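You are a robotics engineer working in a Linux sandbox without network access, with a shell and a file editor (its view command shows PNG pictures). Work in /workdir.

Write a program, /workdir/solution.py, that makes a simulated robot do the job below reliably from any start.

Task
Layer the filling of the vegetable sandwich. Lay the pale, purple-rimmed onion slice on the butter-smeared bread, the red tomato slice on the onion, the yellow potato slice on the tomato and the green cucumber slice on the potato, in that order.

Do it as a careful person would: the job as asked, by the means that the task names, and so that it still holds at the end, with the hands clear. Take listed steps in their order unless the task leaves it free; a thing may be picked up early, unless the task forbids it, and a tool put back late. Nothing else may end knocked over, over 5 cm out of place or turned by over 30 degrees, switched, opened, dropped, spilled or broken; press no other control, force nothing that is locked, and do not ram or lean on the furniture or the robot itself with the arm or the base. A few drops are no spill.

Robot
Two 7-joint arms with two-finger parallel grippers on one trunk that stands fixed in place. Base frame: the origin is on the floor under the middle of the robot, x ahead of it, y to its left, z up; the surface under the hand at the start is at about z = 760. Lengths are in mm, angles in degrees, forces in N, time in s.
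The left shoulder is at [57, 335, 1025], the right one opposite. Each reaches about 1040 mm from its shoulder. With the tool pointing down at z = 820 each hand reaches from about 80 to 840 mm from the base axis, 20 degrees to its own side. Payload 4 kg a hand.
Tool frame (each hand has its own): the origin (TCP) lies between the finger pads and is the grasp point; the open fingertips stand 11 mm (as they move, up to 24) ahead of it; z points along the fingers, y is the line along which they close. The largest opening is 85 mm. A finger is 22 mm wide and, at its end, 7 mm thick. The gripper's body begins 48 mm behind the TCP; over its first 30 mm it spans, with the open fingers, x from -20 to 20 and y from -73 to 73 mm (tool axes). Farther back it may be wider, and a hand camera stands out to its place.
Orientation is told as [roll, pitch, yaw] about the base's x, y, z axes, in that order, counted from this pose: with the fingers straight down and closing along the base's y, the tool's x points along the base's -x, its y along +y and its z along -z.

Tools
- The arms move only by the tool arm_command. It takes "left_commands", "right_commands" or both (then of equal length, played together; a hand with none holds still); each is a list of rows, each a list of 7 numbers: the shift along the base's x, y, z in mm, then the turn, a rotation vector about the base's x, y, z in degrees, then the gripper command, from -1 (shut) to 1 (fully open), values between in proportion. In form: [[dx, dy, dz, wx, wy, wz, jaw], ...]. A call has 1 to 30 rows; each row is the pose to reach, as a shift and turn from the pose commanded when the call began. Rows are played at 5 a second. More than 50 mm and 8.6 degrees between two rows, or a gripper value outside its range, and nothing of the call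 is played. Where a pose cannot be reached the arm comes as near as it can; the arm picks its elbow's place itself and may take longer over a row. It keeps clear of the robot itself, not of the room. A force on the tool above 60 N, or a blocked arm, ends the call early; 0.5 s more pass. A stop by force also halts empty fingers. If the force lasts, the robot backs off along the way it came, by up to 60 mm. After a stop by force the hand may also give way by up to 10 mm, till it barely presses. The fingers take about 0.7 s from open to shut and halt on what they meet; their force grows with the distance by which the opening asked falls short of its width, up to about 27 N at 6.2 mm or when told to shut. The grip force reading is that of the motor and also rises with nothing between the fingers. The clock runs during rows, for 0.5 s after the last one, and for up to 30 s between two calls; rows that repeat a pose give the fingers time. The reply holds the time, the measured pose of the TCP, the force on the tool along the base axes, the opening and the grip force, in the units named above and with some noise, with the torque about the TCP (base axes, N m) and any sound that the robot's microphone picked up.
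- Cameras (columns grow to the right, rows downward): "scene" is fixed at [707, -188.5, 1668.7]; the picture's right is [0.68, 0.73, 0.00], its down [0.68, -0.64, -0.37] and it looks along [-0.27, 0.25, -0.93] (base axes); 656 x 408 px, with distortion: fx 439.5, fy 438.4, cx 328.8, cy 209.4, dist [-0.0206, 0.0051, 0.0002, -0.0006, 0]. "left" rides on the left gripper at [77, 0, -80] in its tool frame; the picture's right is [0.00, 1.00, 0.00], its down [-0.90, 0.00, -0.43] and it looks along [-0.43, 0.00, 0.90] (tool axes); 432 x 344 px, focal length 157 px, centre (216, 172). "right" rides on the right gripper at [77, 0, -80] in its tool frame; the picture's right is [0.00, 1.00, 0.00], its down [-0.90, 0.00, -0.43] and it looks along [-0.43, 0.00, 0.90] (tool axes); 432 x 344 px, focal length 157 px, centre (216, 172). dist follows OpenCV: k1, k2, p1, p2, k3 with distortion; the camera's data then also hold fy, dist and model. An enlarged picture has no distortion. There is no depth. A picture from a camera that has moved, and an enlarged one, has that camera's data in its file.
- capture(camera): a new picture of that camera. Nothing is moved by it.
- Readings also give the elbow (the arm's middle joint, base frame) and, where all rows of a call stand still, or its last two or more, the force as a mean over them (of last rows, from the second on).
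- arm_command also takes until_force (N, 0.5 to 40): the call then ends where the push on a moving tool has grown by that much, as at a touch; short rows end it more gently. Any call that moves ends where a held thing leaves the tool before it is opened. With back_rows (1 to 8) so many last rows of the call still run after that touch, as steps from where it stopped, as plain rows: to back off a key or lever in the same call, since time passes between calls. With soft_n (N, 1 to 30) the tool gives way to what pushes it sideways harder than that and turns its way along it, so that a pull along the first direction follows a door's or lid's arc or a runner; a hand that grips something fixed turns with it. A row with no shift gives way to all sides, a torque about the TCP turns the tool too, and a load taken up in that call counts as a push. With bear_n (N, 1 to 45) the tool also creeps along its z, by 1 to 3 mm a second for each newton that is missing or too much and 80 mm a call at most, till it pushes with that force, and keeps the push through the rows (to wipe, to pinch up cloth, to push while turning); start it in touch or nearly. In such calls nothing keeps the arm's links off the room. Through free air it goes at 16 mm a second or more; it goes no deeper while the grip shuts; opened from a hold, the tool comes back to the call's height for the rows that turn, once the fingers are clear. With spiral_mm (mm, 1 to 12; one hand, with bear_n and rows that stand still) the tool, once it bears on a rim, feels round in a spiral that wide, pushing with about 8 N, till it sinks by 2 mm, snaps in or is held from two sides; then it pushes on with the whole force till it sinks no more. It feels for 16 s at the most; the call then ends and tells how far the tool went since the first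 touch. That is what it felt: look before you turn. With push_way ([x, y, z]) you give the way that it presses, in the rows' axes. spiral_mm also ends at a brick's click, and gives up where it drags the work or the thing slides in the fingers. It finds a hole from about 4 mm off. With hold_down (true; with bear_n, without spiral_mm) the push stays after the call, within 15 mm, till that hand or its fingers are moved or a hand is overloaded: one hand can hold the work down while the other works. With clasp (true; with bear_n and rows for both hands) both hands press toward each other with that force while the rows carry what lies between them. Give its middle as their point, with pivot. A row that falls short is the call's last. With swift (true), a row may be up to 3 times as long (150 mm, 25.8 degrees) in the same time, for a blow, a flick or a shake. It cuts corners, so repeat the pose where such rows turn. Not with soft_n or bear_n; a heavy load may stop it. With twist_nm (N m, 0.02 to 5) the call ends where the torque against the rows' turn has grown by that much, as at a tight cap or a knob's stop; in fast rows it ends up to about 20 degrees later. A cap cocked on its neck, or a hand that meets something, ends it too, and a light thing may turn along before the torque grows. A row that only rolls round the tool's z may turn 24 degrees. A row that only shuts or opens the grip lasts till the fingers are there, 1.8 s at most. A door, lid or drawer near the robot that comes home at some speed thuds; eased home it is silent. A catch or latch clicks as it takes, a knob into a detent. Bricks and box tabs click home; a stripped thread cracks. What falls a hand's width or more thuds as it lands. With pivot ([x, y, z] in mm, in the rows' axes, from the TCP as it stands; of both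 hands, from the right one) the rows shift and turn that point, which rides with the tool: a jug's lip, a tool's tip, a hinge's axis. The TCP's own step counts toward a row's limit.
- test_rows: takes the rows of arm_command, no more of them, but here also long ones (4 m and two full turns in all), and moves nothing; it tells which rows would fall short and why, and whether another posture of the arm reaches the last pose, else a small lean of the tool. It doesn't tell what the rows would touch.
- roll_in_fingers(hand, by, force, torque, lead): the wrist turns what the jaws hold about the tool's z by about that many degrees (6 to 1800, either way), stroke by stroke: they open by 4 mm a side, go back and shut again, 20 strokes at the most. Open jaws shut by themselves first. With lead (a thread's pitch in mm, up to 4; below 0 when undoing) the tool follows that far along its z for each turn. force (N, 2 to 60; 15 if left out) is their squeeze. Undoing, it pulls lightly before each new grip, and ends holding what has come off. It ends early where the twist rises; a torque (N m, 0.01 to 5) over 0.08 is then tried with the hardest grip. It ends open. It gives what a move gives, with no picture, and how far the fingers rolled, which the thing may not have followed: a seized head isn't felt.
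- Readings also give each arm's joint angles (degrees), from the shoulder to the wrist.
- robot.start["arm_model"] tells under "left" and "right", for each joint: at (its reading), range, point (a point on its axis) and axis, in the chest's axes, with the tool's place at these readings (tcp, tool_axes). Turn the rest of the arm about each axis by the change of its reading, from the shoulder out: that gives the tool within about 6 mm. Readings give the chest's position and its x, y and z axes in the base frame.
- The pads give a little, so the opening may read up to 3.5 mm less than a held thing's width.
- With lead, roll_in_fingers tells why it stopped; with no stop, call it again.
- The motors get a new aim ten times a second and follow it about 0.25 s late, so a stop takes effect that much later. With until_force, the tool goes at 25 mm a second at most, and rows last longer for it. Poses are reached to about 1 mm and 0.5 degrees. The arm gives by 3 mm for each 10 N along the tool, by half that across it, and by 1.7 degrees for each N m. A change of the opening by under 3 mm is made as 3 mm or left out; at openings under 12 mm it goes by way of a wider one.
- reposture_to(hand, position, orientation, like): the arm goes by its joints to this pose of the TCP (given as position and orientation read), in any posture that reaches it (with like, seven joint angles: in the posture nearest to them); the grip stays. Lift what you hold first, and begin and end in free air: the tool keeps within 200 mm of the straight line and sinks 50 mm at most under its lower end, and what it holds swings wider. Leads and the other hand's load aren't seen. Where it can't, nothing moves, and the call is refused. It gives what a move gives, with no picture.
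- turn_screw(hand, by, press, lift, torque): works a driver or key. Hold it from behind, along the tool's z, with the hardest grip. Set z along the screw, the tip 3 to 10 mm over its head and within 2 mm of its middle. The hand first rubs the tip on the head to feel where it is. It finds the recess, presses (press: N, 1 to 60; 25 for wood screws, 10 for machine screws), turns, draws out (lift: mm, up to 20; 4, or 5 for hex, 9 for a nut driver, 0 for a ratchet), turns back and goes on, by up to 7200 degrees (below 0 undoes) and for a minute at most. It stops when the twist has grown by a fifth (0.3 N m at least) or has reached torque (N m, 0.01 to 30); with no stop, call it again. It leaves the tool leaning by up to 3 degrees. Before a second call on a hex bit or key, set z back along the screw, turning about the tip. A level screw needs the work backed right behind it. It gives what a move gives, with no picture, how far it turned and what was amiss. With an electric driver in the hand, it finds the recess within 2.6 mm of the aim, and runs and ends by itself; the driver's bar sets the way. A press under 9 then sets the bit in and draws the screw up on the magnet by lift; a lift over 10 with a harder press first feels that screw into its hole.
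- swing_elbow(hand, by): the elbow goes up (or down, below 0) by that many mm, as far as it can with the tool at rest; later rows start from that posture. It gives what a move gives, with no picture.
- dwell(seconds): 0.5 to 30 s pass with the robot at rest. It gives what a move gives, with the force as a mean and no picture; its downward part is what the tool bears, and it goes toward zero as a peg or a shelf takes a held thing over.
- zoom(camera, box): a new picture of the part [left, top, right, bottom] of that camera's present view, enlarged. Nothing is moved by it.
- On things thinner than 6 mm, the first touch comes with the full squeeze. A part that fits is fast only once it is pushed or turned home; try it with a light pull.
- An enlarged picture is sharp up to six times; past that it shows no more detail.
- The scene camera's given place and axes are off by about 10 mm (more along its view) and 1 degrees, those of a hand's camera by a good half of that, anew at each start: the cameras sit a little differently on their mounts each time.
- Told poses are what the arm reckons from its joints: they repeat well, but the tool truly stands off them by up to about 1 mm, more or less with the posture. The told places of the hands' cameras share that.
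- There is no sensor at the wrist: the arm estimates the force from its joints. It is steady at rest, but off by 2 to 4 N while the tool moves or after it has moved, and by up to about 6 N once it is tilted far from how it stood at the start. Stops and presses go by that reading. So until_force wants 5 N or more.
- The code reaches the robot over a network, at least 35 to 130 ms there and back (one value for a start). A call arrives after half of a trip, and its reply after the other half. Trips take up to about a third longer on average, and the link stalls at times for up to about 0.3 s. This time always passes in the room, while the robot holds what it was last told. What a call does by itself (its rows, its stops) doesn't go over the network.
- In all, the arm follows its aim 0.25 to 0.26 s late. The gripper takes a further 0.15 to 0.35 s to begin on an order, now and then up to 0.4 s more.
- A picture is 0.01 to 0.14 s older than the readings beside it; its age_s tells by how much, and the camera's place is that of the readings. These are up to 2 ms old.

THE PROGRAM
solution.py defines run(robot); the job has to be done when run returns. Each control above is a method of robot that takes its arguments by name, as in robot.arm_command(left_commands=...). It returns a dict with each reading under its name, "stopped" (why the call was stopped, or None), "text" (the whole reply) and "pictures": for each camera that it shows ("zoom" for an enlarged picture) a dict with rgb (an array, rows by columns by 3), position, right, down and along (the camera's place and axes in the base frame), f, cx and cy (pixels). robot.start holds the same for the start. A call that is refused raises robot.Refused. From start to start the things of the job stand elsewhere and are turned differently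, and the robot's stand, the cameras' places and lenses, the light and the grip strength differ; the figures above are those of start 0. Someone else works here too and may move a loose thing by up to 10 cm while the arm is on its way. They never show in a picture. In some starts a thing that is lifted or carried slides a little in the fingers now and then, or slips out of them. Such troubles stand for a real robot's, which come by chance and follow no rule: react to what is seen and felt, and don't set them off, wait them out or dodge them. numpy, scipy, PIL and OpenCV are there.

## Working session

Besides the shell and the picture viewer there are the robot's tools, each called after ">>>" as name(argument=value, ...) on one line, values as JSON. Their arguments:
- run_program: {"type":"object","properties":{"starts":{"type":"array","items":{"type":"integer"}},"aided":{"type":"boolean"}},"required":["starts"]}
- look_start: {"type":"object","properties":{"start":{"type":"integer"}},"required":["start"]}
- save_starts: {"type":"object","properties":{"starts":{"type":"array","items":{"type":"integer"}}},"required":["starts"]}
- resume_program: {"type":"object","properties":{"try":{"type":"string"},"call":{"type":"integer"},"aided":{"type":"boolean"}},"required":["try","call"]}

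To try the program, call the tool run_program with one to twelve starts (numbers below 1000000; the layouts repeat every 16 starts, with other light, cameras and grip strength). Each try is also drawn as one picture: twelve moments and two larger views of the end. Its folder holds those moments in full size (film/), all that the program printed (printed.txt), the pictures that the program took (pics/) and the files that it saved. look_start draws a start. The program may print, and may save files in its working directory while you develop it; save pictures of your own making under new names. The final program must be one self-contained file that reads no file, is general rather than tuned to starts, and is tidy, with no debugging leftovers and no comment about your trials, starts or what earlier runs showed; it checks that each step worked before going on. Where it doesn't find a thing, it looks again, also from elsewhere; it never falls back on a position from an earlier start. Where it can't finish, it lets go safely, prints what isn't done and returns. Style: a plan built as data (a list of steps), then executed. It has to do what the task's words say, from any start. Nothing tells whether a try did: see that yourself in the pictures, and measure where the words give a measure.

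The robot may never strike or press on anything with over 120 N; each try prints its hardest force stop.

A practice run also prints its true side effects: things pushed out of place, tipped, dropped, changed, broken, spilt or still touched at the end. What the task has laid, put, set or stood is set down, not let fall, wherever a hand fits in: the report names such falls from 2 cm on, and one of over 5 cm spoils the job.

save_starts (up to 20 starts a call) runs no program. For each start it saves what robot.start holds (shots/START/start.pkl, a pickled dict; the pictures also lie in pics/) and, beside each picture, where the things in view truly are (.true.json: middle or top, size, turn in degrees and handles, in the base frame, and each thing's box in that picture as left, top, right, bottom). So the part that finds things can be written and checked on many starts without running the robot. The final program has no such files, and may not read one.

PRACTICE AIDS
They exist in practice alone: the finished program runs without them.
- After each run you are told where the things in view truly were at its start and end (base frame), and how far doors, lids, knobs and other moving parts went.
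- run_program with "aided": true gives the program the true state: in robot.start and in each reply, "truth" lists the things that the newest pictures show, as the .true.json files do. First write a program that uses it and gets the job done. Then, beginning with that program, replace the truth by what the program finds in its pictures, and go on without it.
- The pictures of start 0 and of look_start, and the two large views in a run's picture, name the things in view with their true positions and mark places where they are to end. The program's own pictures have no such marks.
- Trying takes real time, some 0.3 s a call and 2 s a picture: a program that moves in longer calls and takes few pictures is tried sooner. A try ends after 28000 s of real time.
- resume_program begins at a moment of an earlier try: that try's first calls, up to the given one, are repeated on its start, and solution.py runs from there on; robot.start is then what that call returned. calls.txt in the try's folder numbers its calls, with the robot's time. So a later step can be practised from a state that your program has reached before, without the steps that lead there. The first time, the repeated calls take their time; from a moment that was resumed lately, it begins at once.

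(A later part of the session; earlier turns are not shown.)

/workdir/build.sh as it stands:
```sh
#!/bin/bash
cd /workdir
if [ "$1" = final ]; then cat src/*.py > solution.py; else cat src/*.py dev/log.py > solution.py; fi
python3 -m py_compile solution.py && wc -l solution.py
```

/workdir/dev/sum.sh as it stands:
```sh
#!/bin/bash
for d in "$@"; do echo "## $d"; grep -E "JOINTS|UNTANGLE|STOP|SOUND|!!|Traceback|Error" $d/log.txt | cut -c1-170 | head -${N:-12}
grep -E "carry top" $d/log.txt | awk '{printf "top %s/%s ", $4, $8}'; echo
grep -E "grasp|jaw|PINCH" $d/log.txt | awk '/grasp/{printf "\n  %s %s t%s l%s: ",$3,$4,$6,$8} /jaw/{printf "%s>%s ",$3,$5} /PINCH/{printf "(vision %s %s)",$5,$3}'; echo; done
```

```bash
cd /workdir && ./build.sh
```

```text
1183 solution.py
```

>>> run_program(starts=[213,214,215,216,217,218,219,220])

```text
start 213: the program ran to its end; ended at 460 s after 302 calls; force stops 0; side effects: none; picture: runs/017_start213/film.png
truly, at the start (base frame, mm): onion slice middle [591.0, -216.0, 764.0], turned -60.0 degrees; butter-smeared bread slice middle [462.0, 17.0, 786.0]; tomato slice middle [737.0, 50.0, 764.0], turned 80.0 degrees; boiled potato slice middle [673.0, 338.0, 764.0], turned 73.0 degrees; cucumber slice middle [594.0, -91.0, 763.0], turned 4.0 degrees; steel butter spoon middle [453.0, -181.0, 766.0], turned 77.0 degrees; bread slice middle [448.0, 12.0, 773.0]; speckled side plate middle [446.0, 9.0, 769.0], turned -90.0 degrees; steel plate of salad slices middle [490.0, 455.0, 769.0], turned -90.0 degrees; tiny steel salt bowl middle [802.0, -205.0, 774.0], turned -90.0 degrees; tomato ketchup bottle middle [825.0, -300.0, 858.0], turned -98.0 degrees; block of soft butter middle [785.0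, 311.0, 777.0]; small steel dip bowl middle [838.0, -100.0, 778.0], turned -90.0 degrees; steel butter dish middle [785.0, 310.0, 767.0], turned -90.0 degrees; lunch box lid middle [680.0, -473.0, 827.0], turned to -0.0 degrees (shut 0.0, open 105.0); steel bowl of green chutney middle [828.0, 150.0, 782.0], turned -90.0 degrees
truly, at the end (base frame, mm): onion slice middle [460.0, 18.0, 796.0], turned -11.0 degrees; butter-smeared bread slice middle [462.0, 17.0, 786.0]; tomato slice middle [462.0, 18.0, 803.0], turned 64.0 degrees; boiled potato slice middle [461.0, 18.0, 812.0], turned 94.0 degrees; cucumber slice middle [461.0, 18.0, 819.0], turned 11.0 degrees; lunch box lid middle [680.0, -473.0, 827.0], turned to -0.0 degrees (shut 0.0, open 105.0); steel plate of salad slices middle [490.0, 455.0, 769.0], turned -90.0 degrees; lunch box middle [680.0, -470.0, 782.0], turned -2.0 degrees; sandwich press lid middle [557.0, -745.0, 853.0], turned to -0.0 degrees (shut 0.0, open 100.0); sandwich press switch middle [671.0, -635.0, 788.0], turned to -7.0 degrees (shut -7.0, open 7.0); bread slice middle [762.0, 518.0, 786.0]; steel plate of onion and potato middle [490.0, 710.0, 769.0], turned -90.0 degrees; bread slice middle [759.0, 520.0, 773.0]; sandwich press middle [534.0, -745.0, 794.0], turned 90.0 degrees; plate of spare bread middle [760.0, 520.0, 769.0], turned -50.0 degrees; dial middle [840.0, -430.0, 808.0], turned to 0.0 degrees (shut 0.0, open 355.0)
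truly, parts that move: lunch box lid turns from 0 (shut) to 105 (open) degrees: -0 at the start, -0 to -0 on the way, -0 at the end; sandwich press switch turns from -7 (shut) to 7 (open) degrees: -7 at the start, -7 to -7 on the way, -7 at the end; sandwich press lid turns from 0 (shut) to 100 (open) degrees: -0 at the start, -0 to -0 on the way, -0 at the end; dial turns from 0 (shut) to 355 (open) degrees: 0 at the start, 0 to 0 on the way, 0 at the end; tomato ketchup bottle flip lid turns from 0 (shut) to 150 (open) degrees: -0 at the start, -0 to -0 on the way, -0 at the end
Done: onion, tomato, potato and cucumber lie on the buttered bread in that order.

start 214: the program ran to its end; ended at 464 s after 320 calls; force stops 0; side effects: none; picture: runs/017_start214/film.png
truly, at the start (base frame, mm): onion slice middle [581.0, -93.0, 764.0], turned -117.0 degrees; butter-smeared bread slice middle [462.0, -33.0, 786.0]; tomato slice middle [415.0, 200.0, 764.0], turned -158.0 degrees; boiled potato slice middle [415.0, 102.0, 764.0], turned 47.0 degrees; cucumber slice middle [567.0, 114.0, 763.0], turned 109.0 degrees; bread slice middle [448.0, -38.0, 773.0]; speckled side plate middle [446.0, -41.0, 769.0], turned -90.0 degrees; steel butter spoon middle [453.0, -231.0, 766.0], turned 77.0 degrees; steel plate of salad slices middle [490.0, 405.0, 769.0], turned -90.0 degrees; block of soft butter middle [785.0, 261.0, 777.0]; steel butter dish middle [785.0, 260.0, 767.0], turned -90.0 degrees
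truly, at the end (base frame, mm): onion slice middle [459.0, -33.0, 795.0], turned -45.0 degrees; butter-smeared bread slice middle [462.0, -33.0, 785.0]; tomato slice middle [460.0, -34.0, 803.0], turned -110.0 degrees; boiled potato slice middle [461.0, -32.0, 812.0], turned 78.0 degrees; cucumber slice middle [461.0, -33.0, 819.0], turned 99.0 degrees; lunch box lid middle [680.0, -523.0, 827.0], turned to -0.0 degrees (shut 0.0, open 105.0); steel plate of salad slices middle [490.0, 405.0, 769.0], turned -90.0 degrees; lunch box middle [680.0, -520.0, 782.0], turned -2.0 degrees; steel plate of onion and potato middle [490.0, 660.0, 769.0], turned -90.0 degrees; bread slice middle [762.0, 468.0, 786.0]; bread slice middle [759.0, 470.0, 773.0]; plate of spare bread middle [760.0, 470.0, 769.0], turned -50.0 degrees; sandwich press lid middle [557.0, -795.0, 853.0], turned to -0.0 degrees (shut 0.0, open 100.0); tomato ketchup bottle middle [825.0, -350.0, 858.0], turned -98.0 degrees; steel butter spoon middle [453.0, -231.0, 766.0], turned 77.0 degrees; dial middle [840.0, -480.0, 808.0], turned to 0.0 degrees (shut 0.0, open 355.0)
truly, parts that move: tomato ketchup bottle flip lid turns from 0 (shut) to 150 (open) degrees: -0 at the start, -0 to -0 on the way, -0 at the end; lunch box lid turns from 0 (shut) to 105 (open) degrees: -0 at the start, -0 to -0 on the way, -0 at the end; sandwich press lid turns from 0 (shut) to 100 (open) degrees: -0 at the start, -0 to -0 on the way, -0 at the end; dial turns from 0 (shut) to 355 (open) degrees: 0 at the start, 0 to 0 on the way, 0 at the end
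Done: onion, tomato, potato and cucumber lie on the buttered bread in that order.

start 215: the program ran to its end; ended at 409 s after 279 calls; force stops 0; side effects: none; picture: runs/017_start215/film.png
truly, at the start (base frame, mm): onion slice middle [652.0, -626.0, 764.0], turned -59.0 degrees; butter-smeared bread slice middle [586.0, -349.0, 786.0]; tomato slice middle [794.0, -383.0, 764.0], turned -36.0 degrees; boiled potato slice middle [712.0, -398.0, 764.0], turned 138.0 degrees; cucumber slice middle [749.0, -611.0, 763.0], turned -173.0 degrees; steel butter spoon middle [440.0, -483.0, 766.0], turned 32.0 degrees; bread slice middle [573.0, -344.0, 773.0]; speckled side plate middle [570.0, -344.0, 769.0], turned -135.0 degrees; tomato ketchup bottle flip lid middle [619.0, -830.0, 960.0], turned to -0.0 degrees (shut 0.0, open 150.0); lunch box lid middle [394.0, -850.0, 827.0], turned to -0.0 degrees (shut 0.0, open 105.0); tomato ketchup bottle middle [619.0, -831.0, 858.0], turned -143.0 degrees; lunch box middle [396.0, -848.0, 782.0], turned -47.0 degrees
truly, at the end (base frame, mm): onion slice middle [586.0, -348.0, 795.0], turned -55.0 degrees; butter-smeared bread slice middle [586.0, -349.0, 785.0]; tomato slice middle [590.0, -349.0, 803.0], turned -43.0 degrees; boiled potato slice middle [588.0, -348.0, 812.0], turned 152.0 degrees; cucumber slice middle [590.0, -348.0, 819.0], turned -121.0 degrees; steel butter spoon middle [440.0, -483.0, 766.0], turned 32.0 degrees; bread slice middle [573.0, -344.0, 773.0]; speckled side plate middle [570.0, -344.0, 769.0], turned -135.0 degrees; tomato ketchup bottle flip lid middle [619.0, -830.0, 960.0], turned to -0.0 degrees (shut 0.0, open 150.0); tiny steel salt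 bowl middle [670.0, -747.0, 774.0], turned -135.0 degrees; tomato ketchup bottle middle [619.0, -831.0, 858.0], turned -143.0 degrees; small steel dip bowl middle [769.0, -698.0, 778.0], turned -135.0 degrees
truly, parts that move: tomato ketchup bottle flip lid turns from 0 (shut) to 150 (open) degrees: -0 at the start, -0 to -0 on the way, -0 at the end; lunch box lid turns from 0 (shut) to 105 (open) degrees: -0 at the start, -0 to -0 on the way, -0 at the end; dial turns from 0 (shut) to 355 (open) degrees: 0 at the start, 0 to 0 on the way, 0 at the end
Done: onion, tomato, potato and cucumber lie on the buttered bread in that order.

start 216: the program ran to its end; ended at 453 s after 307 calls; force stops 0; side effects: none; picture: runs/017_start216/film.png
truly, at the start (base frame, mm): onion slice middle [810.0, -53.0, 764.0], turned 111.0 degrees; butter-smeared bread slice middle [462.0, -83.0, 786.0]; tomato slice middle [590.0, 156.0, 764.0], turned -96.0 degrees; boiled potato slice middle [583.0, -67.0, 764.0], turned -90.0 degrees; cucumber slice middle [835.0, -126.0, 763.0], turned -13.0 degrees; steel butter spoon middle [453.0, -281.0, 766.0], turned 77.0 degrees; bread slice middle [448.0, -88.0, 773.0]; speckled side plate middle [446.0, -91.0, 769.0], turned -90.0 degrees; steel plate of salad slices middle [490.0, 355.0, 769.0], turned -90.0 degrees; block of soft butter middle [785.0, 211.0, 777.0]; steel butter dish middle [785.0, 210.0, 767.0], turned -90.0 degrees; steel bowl of green chutney middle [828.0, 50.0, 782.0], turned -90.0 degrees; tiny steel salt bowl middle [802.0, -305.0, 774.0], turned -90.0 degrees; tomato ketchup bottle middle [825.0, -400.0, 858.0], turned -98.0 degrees; lunch box lid middle [680.0, -573.0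, 827.0], turned to -0.0 degrees (shut 0.0, open 105.0); bread slice middle [762.0, 418.0, 786.0]
truly, at the end (base frame, mm): onion slice middle [461.0, -81.0, 795.0], turned -160.0 degrees; butter-smeared bread slice middle [462.0, -83.0, 785.0]; tomato slice middle [461.0, -83.0, 803.0], turned -114.0 degrees; boiled potato slice middle [460.0, -83.0, 812.0], turned -64.0 degrees; cucumber slice middle [460.0, -83.0, 819.0], turned 113.0 degrees; lunch box lid middle [680.0, -573.0, 827.0], turned to -0.0 degrees (shut 0.0, open 105.0); steel plate of salad slices middle [490.0, 355.0, 769.0], turned -90.0 degrees; steel plate of onion and potato middle [490.0, 610.0, 769.0], turned -90.0 degrees; lunch box middle [680.0, -570.0, 782.0], turned -2.0 degrees; steel butter spoon middle [453.0, -281.0, 766.0], turned 77.0 degrees; bread slice middle [762.0, 418.0, 786.0]; bread slice middle [759.0, 420.0, 773.0]; tomato ketchup bottle middle [825.0, -400.0, 858.0], turned -98.0 degrees; plate of spare bread middle [760.0, 420.0, 769.0], turned -50.0 degrees; steel chutney spoon middle [762.0, 571.0, 766.0], turned -6.0 degrees; dial middle [840.0, -530.0, 808.0], turned to 0.0 degrees (shut 0.0, open 355.0)
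truly, parts that move: lunch box lid turns from 0 (shut) to 105 (open) degrees: -0 at the start, -0 to -0 on the way, -0 at the end; sandwich press lid turns from 0 (shut) to 100 (open) degrees: -0 at the start, -0 to -0 on the way, -0 at the end; dial turns from 0 (shut) to 355 (open) degrees: 0 at the start, 0 to 0 on the way, 0 at the end; tomato ketchup bottle flip lid turns from 0 (shut) to 150 (open) degrees: -0 at the start, -0 to -0 on the way, -0 at the end
Done: onion, tomato, potato and cucumber lie on the buttered bread in that order.

start 217: the program ran to its end; ended at 457 s after 308 calls; force stops 0; side effects: none; picture: runs/017_start217/film.png
truly, at the start (base frame, mm): onion slice middle [708.0, -264.0, 764.0], turned -35.0 degrees; butter-smeared bread slice middle [462.0, -33.0, 786.0]; tomato slice middle [615.0, 226.0, 764.0], turned 21.0 degrees; boiled potato slice middle [602.0, 80.0, 764.0], turned -98.0 degrees; cucumber slice middle [682.0, 125.0, 763.0], turned 102.0 degrees; steel plate of salad slices middle [490.0, 405.0, 769.0], turned -90.0 degrees; steel butter spoon middle [453.0, -231.0, 766.0], turned 77.0 degrees; bread slice middle [448.0, -38.0, 773.0]; speckled side plate middle [446.0, -41.0, 769.0], turned -90.0 degrees; block of soft butter middle [785.0, 261.0, 777.0]; tomato ketchup bottle flip lid middle [825.0, -350.0, 960.0], turned to -0.0 degrees (shut 0.0, open 150.0); steel butter dish middle [785.0, 260.0, 767.0], turned -90.0 degrees; bread slice middle [762.0, 468.0, 786.0]; bread slice middle [759.0, 470.0, 773.0]; plate of spare bread middle [760.0, 470.0, 769.0], turned -50.0 degrees; tomato ketchup bottle middle [825.0, -350.0, 858.0], turned -98.0 degrees
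truly, at the end (base frame, mm): onion slice middle [460.0, -32.0, 796.0], turned -24.0 degrees; butter-smeared bread slice middle [462.0, -33.0, 786.0]; tomato slice middle [462.0, -32.0, 803.0], turned -81.0 degrees; boiled potato slice middle [461.0, -32.0, 812.0], turned -95.0 degrees; cucumber slice middle [462.0, -33.0, 819.0], turned 108.0 degrees; lunch box lid middle [680.0, -523.0, 827.0], turned to -0.0 degrees (shut 0.0, open 105.0); steel plate of salad slices middle [490.0, 405.0, 769.0], turned -90.0 degrees; lunch box middle [680.0, -520.0, 782.0], turned -2.0 degrees; steel plate of onion and potato middle [490.0, 660.0, 769.0], turned -90.0 degrees; tomato ketchup bottle flip lid middle [825.0, -350.0, 960.0], turned to -0.0 degrees (shut 0.0, open 150.0); plate of spare bread middle [760.0, 470.0, 769.0], turned -50.0 degrees; sandwich press lid middle [557.0, -795.0, 853.0], turned to -0.0 degrees (shut 0.0, open 100.0); tomato ketchup bottle middle [825.0, -350.0, 858.0], turned -98.0 degrees; steel butter spoon middle [453.0, -231.0, 766.0], turned 77.0 degrees; dial middle [840.0, -480.0, 808.0], turned to 0.0 degrees (shut 0.0, open 355.0); sandwich press middle [534.0, -795.0, 794.0], turned 90.0 degrees
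truly, parts that move: tomato ketchup bottle flip lid turns from 0 (shut) to 150 (open) degrees: -0 at the start, -0 to -0 on the way, -0 at the end; lunch box lid turns from 0 (shut) to 105 (open) degrees: -0 at the start, -0 to -0 on the way, -0 at the end; sandwich press lid turns from 0 (shut) to 100 (open) degrees: -0 at the start, -0 to -0 on the way, -0 at the end; dial turns from 0 (shut) to 355 (open) degrees: 0 at the start, 0 to 0 on the way, 0 at the end
Done: onion, tomato, potato and cucumber lie on the buttered bread in that order.

start 218: the program ran to its end; ended at 416 s after 287 calls; force stops 0; side effects: none; picture: runs/017_start218/film.png
truly, at the start (base frame, mm): onion slice middle [671.0, -221.0, 764.0], turned 104.0 degrees; butter-smeared bread slice middle [462.0, -83.0, 786.0]; tomato slice middle [372.0, 65.0, 764.0], turned 80.0 degrees; boiled potato slice middle [463.0, 128.0, 764.0], turned 36.0 degrees; cucumber slice middle [595.0, 17.0, 763.0], turned 108.0 degrees; steel butter spoon middle [453.0, -281.0, 766.0], turned 77.0 degrees; bread slice middle [448.0, -88.0, 773.0]; speckled side plate middle [446.0, -91.0, 769.0], turned -90.0 degrees; steel plate of salad slices middle [490.0, 355.0, 769.0], turned -90.0 degrees; tiny steel salt bowl middle [802.0, -305.0, 774.0], turned -90.0 degrees; tomato ketchup bottle middle [825.0, -400.0, 858.0], turned -98.0 degrees; small steel dip bowl middle [838.0, -200.0, 778.0], turned -90.0 degrees
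truly, at the end (base frame, mm): onion slice middle [461.0, -82.0, 795.0], turned 155.0 degrees; butter-smeared bread slice middle [462.0, -83.0, 785.0]; tomato slice middle [462.0, -83.0, 803.0], turned -20.0 degrees; boiled potato slice middle [461.0, -84.0, 812.0], turned -11.0 degrees; cucumber slice middle [461.0, -84.0, 819.0], turned 106.0 degrees; lunch box lid middle [680.0, -573.0, 827.0], turned to -0.0 degrees (shut 0.0, open 105.0); steel plate of salad slices middle [490.0, 355.0, 769.0], turned -90.0 degrees; steel plate of onion and potato middle [490.0, 610.0, 769.0], turned -90.0 degrees; lunch box middle [680.0, -570.0, 782.0], turned -2.0 degrees; steel butter spoon middle [453.0, -281.0, 766.0], turned 77.0 degrees; bread slice middle [762.0, 418.0, 786.0]; bread slice middle [759.0, 420.0, 773.0]; tomato ketchup bottle middle [825.0, -400.0, 858.0], turned -98.0 degrees; plate of spare bread middle [760.0, 420.0, 769.0], turned -50.0 degrees; steel chutney spoon middle [762.0, 571.0, 766.0], turned -6.0 degrees; dial middle [840.0, -530.0, 808.0], turned to 0.0 degrees (shut 0.0, open 355.0)
truly, parts that move: lunch box lid turns from 0 (shut) to 105 (open) degrees: -0 at the start, -0 to -0 on the way, -0 at the end; dial turns from 0 (shut) to 355 (open) degrees: 0 at the start, 0 to 0 on the way, 0 at the end; tomato ketchup bottle flip lid turns from 0 (shut) to 150 (open) degrees: -0 at the start, -0 to -0 on the way, -0 at the end; sandwich press lid turns from 0 (shut) to 100 (open) degrees: -0 at the start, -0 to -0 on the way, -0 at the end
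Done: onion, tomato, potato and cucumber lie on the buttered bread in that order.

start 219: the program ran to its end; ended at 413 s after 298 calls; force stops 0; side effects: none; picture: runs/017_start219/film.png
truly, at the start (base frame, mm): onion slice middle [665.0, -295.0, 764.0], turned 111.0 degrees; butter-smeared bread slice middle [462.0, -83.0, 786.0]; tomato slice middle [580.0, 42.0, 764.0], turned -21.0 degrees; boiled potato slice middle [597.0, -58.0, 764.0], turned -27.0 degrees; cucumber slice middle [762.0, -196.0, 763.0], turned 22.0 degrees; tomato ketchup bottle flip lid middle [825.0, -400.0, 960.0], turned to -0.0 degrees (shut 0.0, open 150.0); steel butter spoon middle [453.0, -281.0, 766.0], turned 77.0 degrees; lunch box lid middle [680.0, -573.0, 827.0], turned to -0.0 degrees (shut 0.0, open 105.0); bread slice middle [448.0, -88.0, 773.0]; speckled side plate middle [446.0, -91.0, 769.0], turned -90.0 degrees; tomato ketchup bottle middle [825.0, -400.0, 858.0], turned -98.0 degrees; lunch box middle [680.0, -570.0, 782.0], turned -2.0 degrees; block of soft butter middle [785.0, 211.0, 777.0]; steel plate of salad slices middle [490.0, 355.0, 769.0], turned -90.0 degrees; tiny steel salt bowl middle [802.0, -305.0, 774.0], turned -90.0 degrees; steel butter dish middle [785.0, 210.0, 767.0], turned -90.0 degrees
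truly, at the end (base frame, mm): onion slice middle [461.0, -82.0, 795.0], turned -171.0 degrees; butter-smeared bread slice middle [462.0, -83.0, 785.0]; tomato slice middle [461.0, -83.0, 803.0], turned -25.0 degrees; boiled potato slice middle [461.0, -83.0, 812.0], turned -22.0 degrees; cucumber slice middle [461.0, -82.0, 819.0], turned 53.0 degrees; lunch box lid middle [680.0, -573.0, 827.0], turned to -0.0 degrees (shut 0.0, open 105.0); steel plate of salad slices middle [490.0, 355.0, 769.0], turned -90.0 degrees; steel plate of onion and potato middle [490.0, 610.0, 769.0], turned -90.0 degrees; lunch box middle [680.0, -570.0, 782.0], turned -2.0 degrees; steel butter spoon middle [453.0, -281.0, 766.0], turned 77.0 degrees; bread slice middle [762.0, 418.0, 786.0]; bread slice middle [759.0, 420.0, 773.0]; tomato ketchup bottle middle [825.0, -400.0, 858.0], turned -98.0 degrees; plate of spare bread middle [760.0, 420.0, 769.0], turned -50.0 degrees; steel chutney spoon middle [762.0, 571.0, 766.0], turned -6.0 degrees; dial middle [840.0, -530.0, 808.0], turned to 0.0 degrees (shut 0.0, open 355.0)
truly, parts that move: tomato ketchup bottle flip lid turns from 0 (shut) to 150 (open) degrees: -0 at the start, -0 to -0 on the way, -0 at the end; lunch box lid turns from 0 (shut) to 105 (open) degrees: -0 at the start, -0 to -0 on the way, -0 at the end; dial turns from 0 (shut) to 355 (open) degrees: 0 at the start, 0 to 0 on the way, 0 at the end; sandwich press switch turns from -7 (shut) to 7 (open) degrees: -7 at the start, -7 to -7 on the way, -7 at the end
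Done: onion, tomato, potato and cucumber lie on the buttered bread in that order.

start 220: the program ran to its end; ended at 430 s after 302 calls; force stops 0; side effects: none; picture: runs/017_start220/film.png
truly, at the start (base frame, mm): onion slice middle [804.0, 7.0, 764.0], turned -1.0 degrees; butter-smeared bread slice middle [462.0, -33.0, 786.0]; tomato slice middle [382.0, 165.0, 764.0], turned -25.0 degrees; boiled potato slice middle [571.0, 102.0, 764.0], turned -164.0 degrees; cucumber slice middle [461.0, 146.0, 763.0], turned 96.0 degrees; bread slice middle [448.0, -38.0, 773.0]; speckled side plate middle [446.0, -41.0, 769.0], turned -90.0 degrees; steel butter spoon middle [453.0, -231.0, 766.0], turned 77.0 degrees; steel plate of salad slices middle [490.0, 405.0, 769.0], turned -90.0 degrees; tiny steel salt bowl middle [802.0, -255.0, 774.0], turned -90.0 degrees; small steel dip bowl middle [838.0, -150.0, 778.0], turned -90.0 degrees; tomato ketchup bottle flip lid middle [825.0, -350.0, 960.0], turned to -0.0 degrees (shut 0.0, open 150.0); tomato ketchup bottle middle [825.0, -350.0, 858.0], turned -98.0 degrees; steel bowl of green chutney middle [828.0, 100.0, 782.0], turned -90.0 degrees; bread slice middle [762.0, 468.0, 786.0]
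truly, at the end (base frame, mm): onion slice middle [460.0, -32.0, 795.0], turned -130.0 degrees; butter-smeared bread slice middle [462.0, -33.0, 785.0]; tomato slice middle [461.0, -34.0, 803.0], turned -101.0 degrees; boiled potato slice middle [461.0, -34.0, 812.0], turned -102.0 degrees; cucumber slice middle [461.0, -34.0, 819.0], turned 108.0 degrees; lunch box lid middle [680.0, -523.0, 827.0], turned to -0.0 degrees (shut 0.0, open 105.0); steel plate of salad slices middle [490.0, 405.0, 769.0], turned -90.0 degrees; lunch box middle [680.0, -520.0, 782.0], turned -2.0 degrees; steel plate of onion and potato middle [490.0, 660.0, 769.0], turned -90.0 degrees; tomato ketchup bottle flip lid middle [825.0, -350.0, 960.0], turned to -0.0 degrees (shut 0.0, open 150.0); bread slice middle [762.0, 468.0, 786.0]; bread slice middle [759.0, 470.0, 773.0]; plate of spare bread middle [760.0, 470.0, 769.0], turned -50.0 degrees; sandwich press lid middle [557.0, -795.0, 853.0], turned to -0.0 degrees (shut 0.0, open 100.0); tomato ketchup bottle middle [825.0, -350.0, 858.0], turned -98.0 degrees; steel butter spoon middle [453.0, -231.0, 766.0], turned 77.0 degrees
truly, parts that move: tomato ketchup bottle flip lid turns from 0 (shut) to 150 (open) degrees: -0 at the start, -0 to -0 on the way, -0 at the end; lunch box lid turns from 0 (shut) to 105 (open) degrees: -0 at the start, -0 to -0 on the way, -0 at the end; sandwich press lid turns from 0 (shut) to 100 (open) degrees: -0 at the start, -0 to -0 on the way, -0 at the end; dial turns from 0 (shut) to 355 (open) degrees: 0 at the start, 0 to 0 on the way, 0 at the end
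Done: onion, tomato, potato and cucumber lie on the buttered bread in that order.
```

```bash
cd /workdir; dev/sum.sh runs/017_*
```

```text
## runs/017_start213
top 841.0/833.0] top 841.9/841.9] top 849.5/849.5] top 857.0/857.0] 

  right onion t-20 l0: 45.1>0.37 (vision 45.1 True)
  left tomato t-10 l4: 47.4>0.54 (vision 47.4 True)
  left potato t-60 l0: 39.7>0.95 (vision 40.2 True)
  right cucumber t10 l0: 35.4>0.53 (vision 34.9 True)
## runs/017_start214
 197.0    JOINTS None left [372.7, 307.3, 1014.2] [-20.7, 0.0] by 0.4 [-10.0, 4.0, -15.0, 109.0, 1.0, 67.0, 15.0]
top 832.7/832.7] top 843.6/839.3] top 848.2/848.2] top 856.7/856.7] 

  right onion t-60 l0: 46.1>0.87 (vision 46.6 True)
  left tomato t-70 l0: 47.6>0.40 (vision 48.6 True)
  left potato t-40 l0: 39.7>0.53 (vision 40.7 True)
  left cucumber t-10 l0: 35.0>0.88 (vision 35.5 True)
## runs/017_start215
top 838.3/833.5] top 845.0/841.1] top 849.5/849.5] top 856.8/856.8] 

  right onion t20 l0: 45.4>0.43 (vision 45.4 True)
  right tomato t20 l4: 47.8>0.36 (vision 46.8 True)
  right potato t-10 l0: 41.9>1.02 (vision 42.4 True)
  right cucumber t-20 l5: 38.0>0.34 (vision 37.5 True)
## runs/017_start216
top 845.2/835.7] top 840.6/840.6] top 847.9/847.9] top 859.3/859.3] 

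  right onion t-30 l19: 45.3>0.84 (vision 45.3 True)
  left tomato t-10 l0: 47.3>0.86 (vision 47.3 True)
  right potato t-20 l0: 43.8>0.74 (vision 44.3 True)
  right cucumber t-50 l29: 36.2>0.67 (vision 36.7 True)
## runs/017_start217
top 833.1/833.1] top 840.6/839.9] top 848.7/848.7] top 855.6/855.6] 

  right onion t20 l0: 45.4>0.79 (vision 45.4 True)
  left tomato t70 l0: 47.2>0.45 (vision 48.2 True)
  left potato t-20 l0: 39.6>0.87 (vision 40.1 True)
  left cucumber t-30 l0: 35.1>1.34 (vision 35.1 True)
## runs/017_start218
top 832.9/832.9] top 840.6/840.6] top 849.7/849.7] top 855.0/855.0] 

  right onion t-30 l0: 45.4>0.71 (vision 45.4 True)
  right tomato t80 l0: 47.7>0.50 (vision 48.2 True)
  right potato t30 l0: 39.9>0.76 (vision 40.4 True)
  right cucumber t0 l0: 38.0>0.86 (vision 38.0 True)
## runs/017_start219
top 833.9/833.9] top 840.3/840.3] top 849.0/849.0] top 856.0/856.0] 

  right onion t-50 l0: 46.3>0.75 (vision 46.3 True)
  right tomato t0 l0: 46.8>0.54 (vision 46.8 True)
  right potato t0 l0: 39.1>0.79 (vision 40.1 True)
  right cucumber t-10 l0: 36.4>0.87 (vision 36.9 True)
## runs/017_start220
top 843.4/835.7] top 840.8/840.8] top 848.9/848.9] top 854.8/854.8] 

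  left onion t50 l32: 46.6>0.20 45.6>1.25 (vision 46.1 True)
  left tomato t60 l0: 46.7>0.53 (vision 47.7 True)
  left potato t-80 l0: 40.1>0.54 (vision 40.1 True)
  left cucumber t-30 l0: 35.0>0.84 (vision 35.5 True)
```

View /workdir/runs/017_start216/film.png

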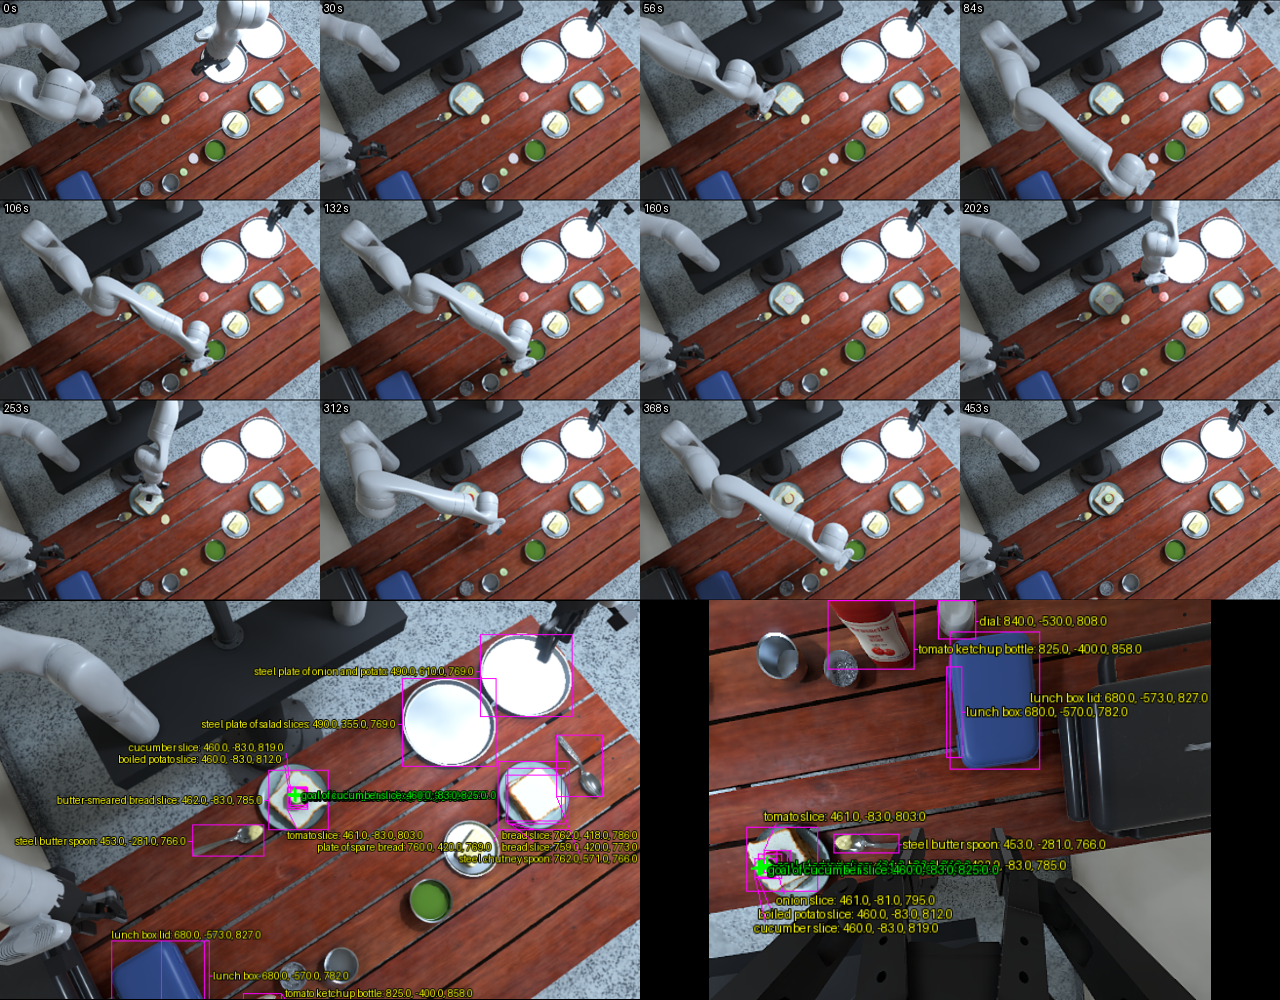

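```bash
cd /workdir && mkdir -p keep && cp -r src keep/src_017 && grep -v jaw runs/017_start216/log.txt | cut -c1-150 | head -60
```

```text
   0.0 == survey try 0
  29.6  leads {'bread': ([462.0, -75.0], None, 2), 'onion': ([802.0, -57.0], None, 2), 'tomato': ([596.0, 154.0], None, 2), 'potato': ([587.0, -66.0],
  29.6 == check bread try 0
  50.4  sight right bread [456.3, -81.4, 792.0] err None cam z 1094.0 lean 0.0
  71.0    mount 7 [1.48, -1.24, -4.72, 0.1, -0.0, 0.02] [460.2, -81.1, 791.8] miss 0.17
  71.0    mount 7 [1.5, -1.29, -4.74, 0.08, -0.01, 0.02] [460.1, -81.4, 791.8] miss 0.15
  71.0    mount 7 [1.5, -1.28, -4.73, 0.08, -0.01, 0.02] [460.1, -81.7, 791.8] miss 0.15
  71.0  measure bread ([460.1, -81.7, 791.8], 'err', None, 'grad', [0.0, 0.0], False)
  71.0 == pick onion try 0
  78.1  sight right onion [809.2, -52.6, 767.0] err None cam z 991.0 lean 6.0
  83.7  measure onion ([808.9, -52.8, 767.1], 'err', None, 'grad', [-0.0, 0.0], [45.3, 48.8])
  83.7  grasp right onion turn -30 lean 19 tilt 0
 130.4    PINCH True vision 45.3 asked 45.3 read 45.6 gf 1.3
 132.4    hold [-6.2, -0.2, 17.8] err None gf 0.7 w 45.6 tilt None
 132.4 == lay onion try 0
 140.2    carry top 845.2 goal [449.1, -142.7, 835.7]
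 140.2    hold [-6.1, -0.1, 17.9] err None gf 0.9 w 45.6 tilt None
 146.6    set down at [459.9, -81.8, 791.8] err None
 146.6 == check onion try 0
 149.9  sight right onion [460.2, -81.7, 800.4] err None cam z 1024.0 lean 0.0
 155.2  measure onion ([460.0, -81.6, 799.5], 'err', None, 'grad', [-0.01, 0.01], [44.5, 48.4])
 155.2 == pick tomato try 0
 166.3  sight left onion [458.2, -76.6, 799.5] err None cam z 1020.0 lean 0.0
 186.2    mount 7 [2.58, -3.56, -4.13, 0.05, 0.05, 0.13] [459.6, -82.2, 799.1] miss 0.28
 186.2    mount 7 [2.61, -3.57, -4.14, 0.05, 0.04, 0.12] [459.6, -82.2, 799.1] miss 0.28
 186.2    mount 7 [2.59, -3.58, -4.14, 0.05, 0.04, 0.12] [459.6, -82.2, 799.1] miss 0.28
 186.2  measure onion ([459.6, -82.2, 799.1], 'err', None, 'grad', [-0.01, 0.02], [44.7, 48.6])
 193.6  sight left tomato [589.3, 157.6, 768.0] err None cam z 990.0 lean 0.0
 199.5    tri 3 [589.4, 156.9, 769.2] miss 0.71
 199.5    tri 3 [589.4, 156.8, 769.2] miss 0.70
 199.5    tri 3 [589.4, 156.8, 769.2] miss 0.71
 199.5  measure tomato ([589.4, 156.8, 769.2], 'err', None, 'grad', [-0.01, 0.02], [47.2, 50.7])
 199.5  grasp left tomato turn -10 lean 0 tilt 0
 245.7    PINCH True vision 47.3 asked 47.3 read 48.0 gf 0.6
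 247.6    hold [-2.3, 0.1, 15.1] err None gf 0.8 w 48.0 tilt None
 247.6 == lay tomato try 0
 253.9    carry top 840.6 goal [418.8, -38.4, 840.6]
 253.9    hold [-2.9, -0.1, 15.1] err None gf 1.1 w 48.0 tilt None
 260.3    set down at [459.9, -81.8, 799.5] err None
 260.3 == check tomato try 0
 263.4  sight left tomato [460.1, -83.1, 809.5] err None cam z 1032.0 lean 0.0
 268.7  measure tomato ([460.2, -82.7, 806.4], 'err', None, 'grad', [0.0, -0.04], [48.0, 51.7])
 268.7 == pick potato try 0
 281.8  sight right potato [582.8, -65.4, 768.0] err None cam z 993.0 lean 0.0
 287.2  measure potato ([583.0, -65.2, 767.3], 'err', None, 'grad', [-0.0, 0.01], [40.3, 48.3])
 287.2  grasp right potato turn -20 lean 0 tilt 0
 339.2    PINCH True vision 44.3 asked 43.8 read 44.0 gf 0.5
 341.1    hold [0.9, -0.6, 15.5] err None gf 0.7 w 44.0 tilt None
 341.1 == lay potato try 0
 345.8    carry top 847.9 goal [407.2, -116.6, 847.9]
 345.8    hold [1.7, -0.1, 15.5] err None gf 0.3 w 44.0 tilt None
 352.1    set down at [460.5, -82.2, 806.4] err None
 352.1 == check potato try 0
 354.8  sight right potato [459.7, -82.6, 816.4] err None cam z 1040.0 lean 0.0
 360.2  measure potato ([459.6, -82.7, 813.4], 'err', None, 'grad', [-0.04, -0.01], [42.0, 49.1])
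 360.2 == pick cucumber try 0
 365.6  sight right cucumber [835.9, -125.5, 766.0] err None cam z 991.0 lean 12.0
 371.1  measure cucumber ([836.0, -125.6, 766.2], 'err', None, 'grad', [0.0, 0.0], [35.0, 37.8])
 371.1  grasp right cucumber turn -50 lean 29 tilt 0
 422.1    PINCH True vision 36.7 asked 36.2 read 36.5 gf 0.8
```

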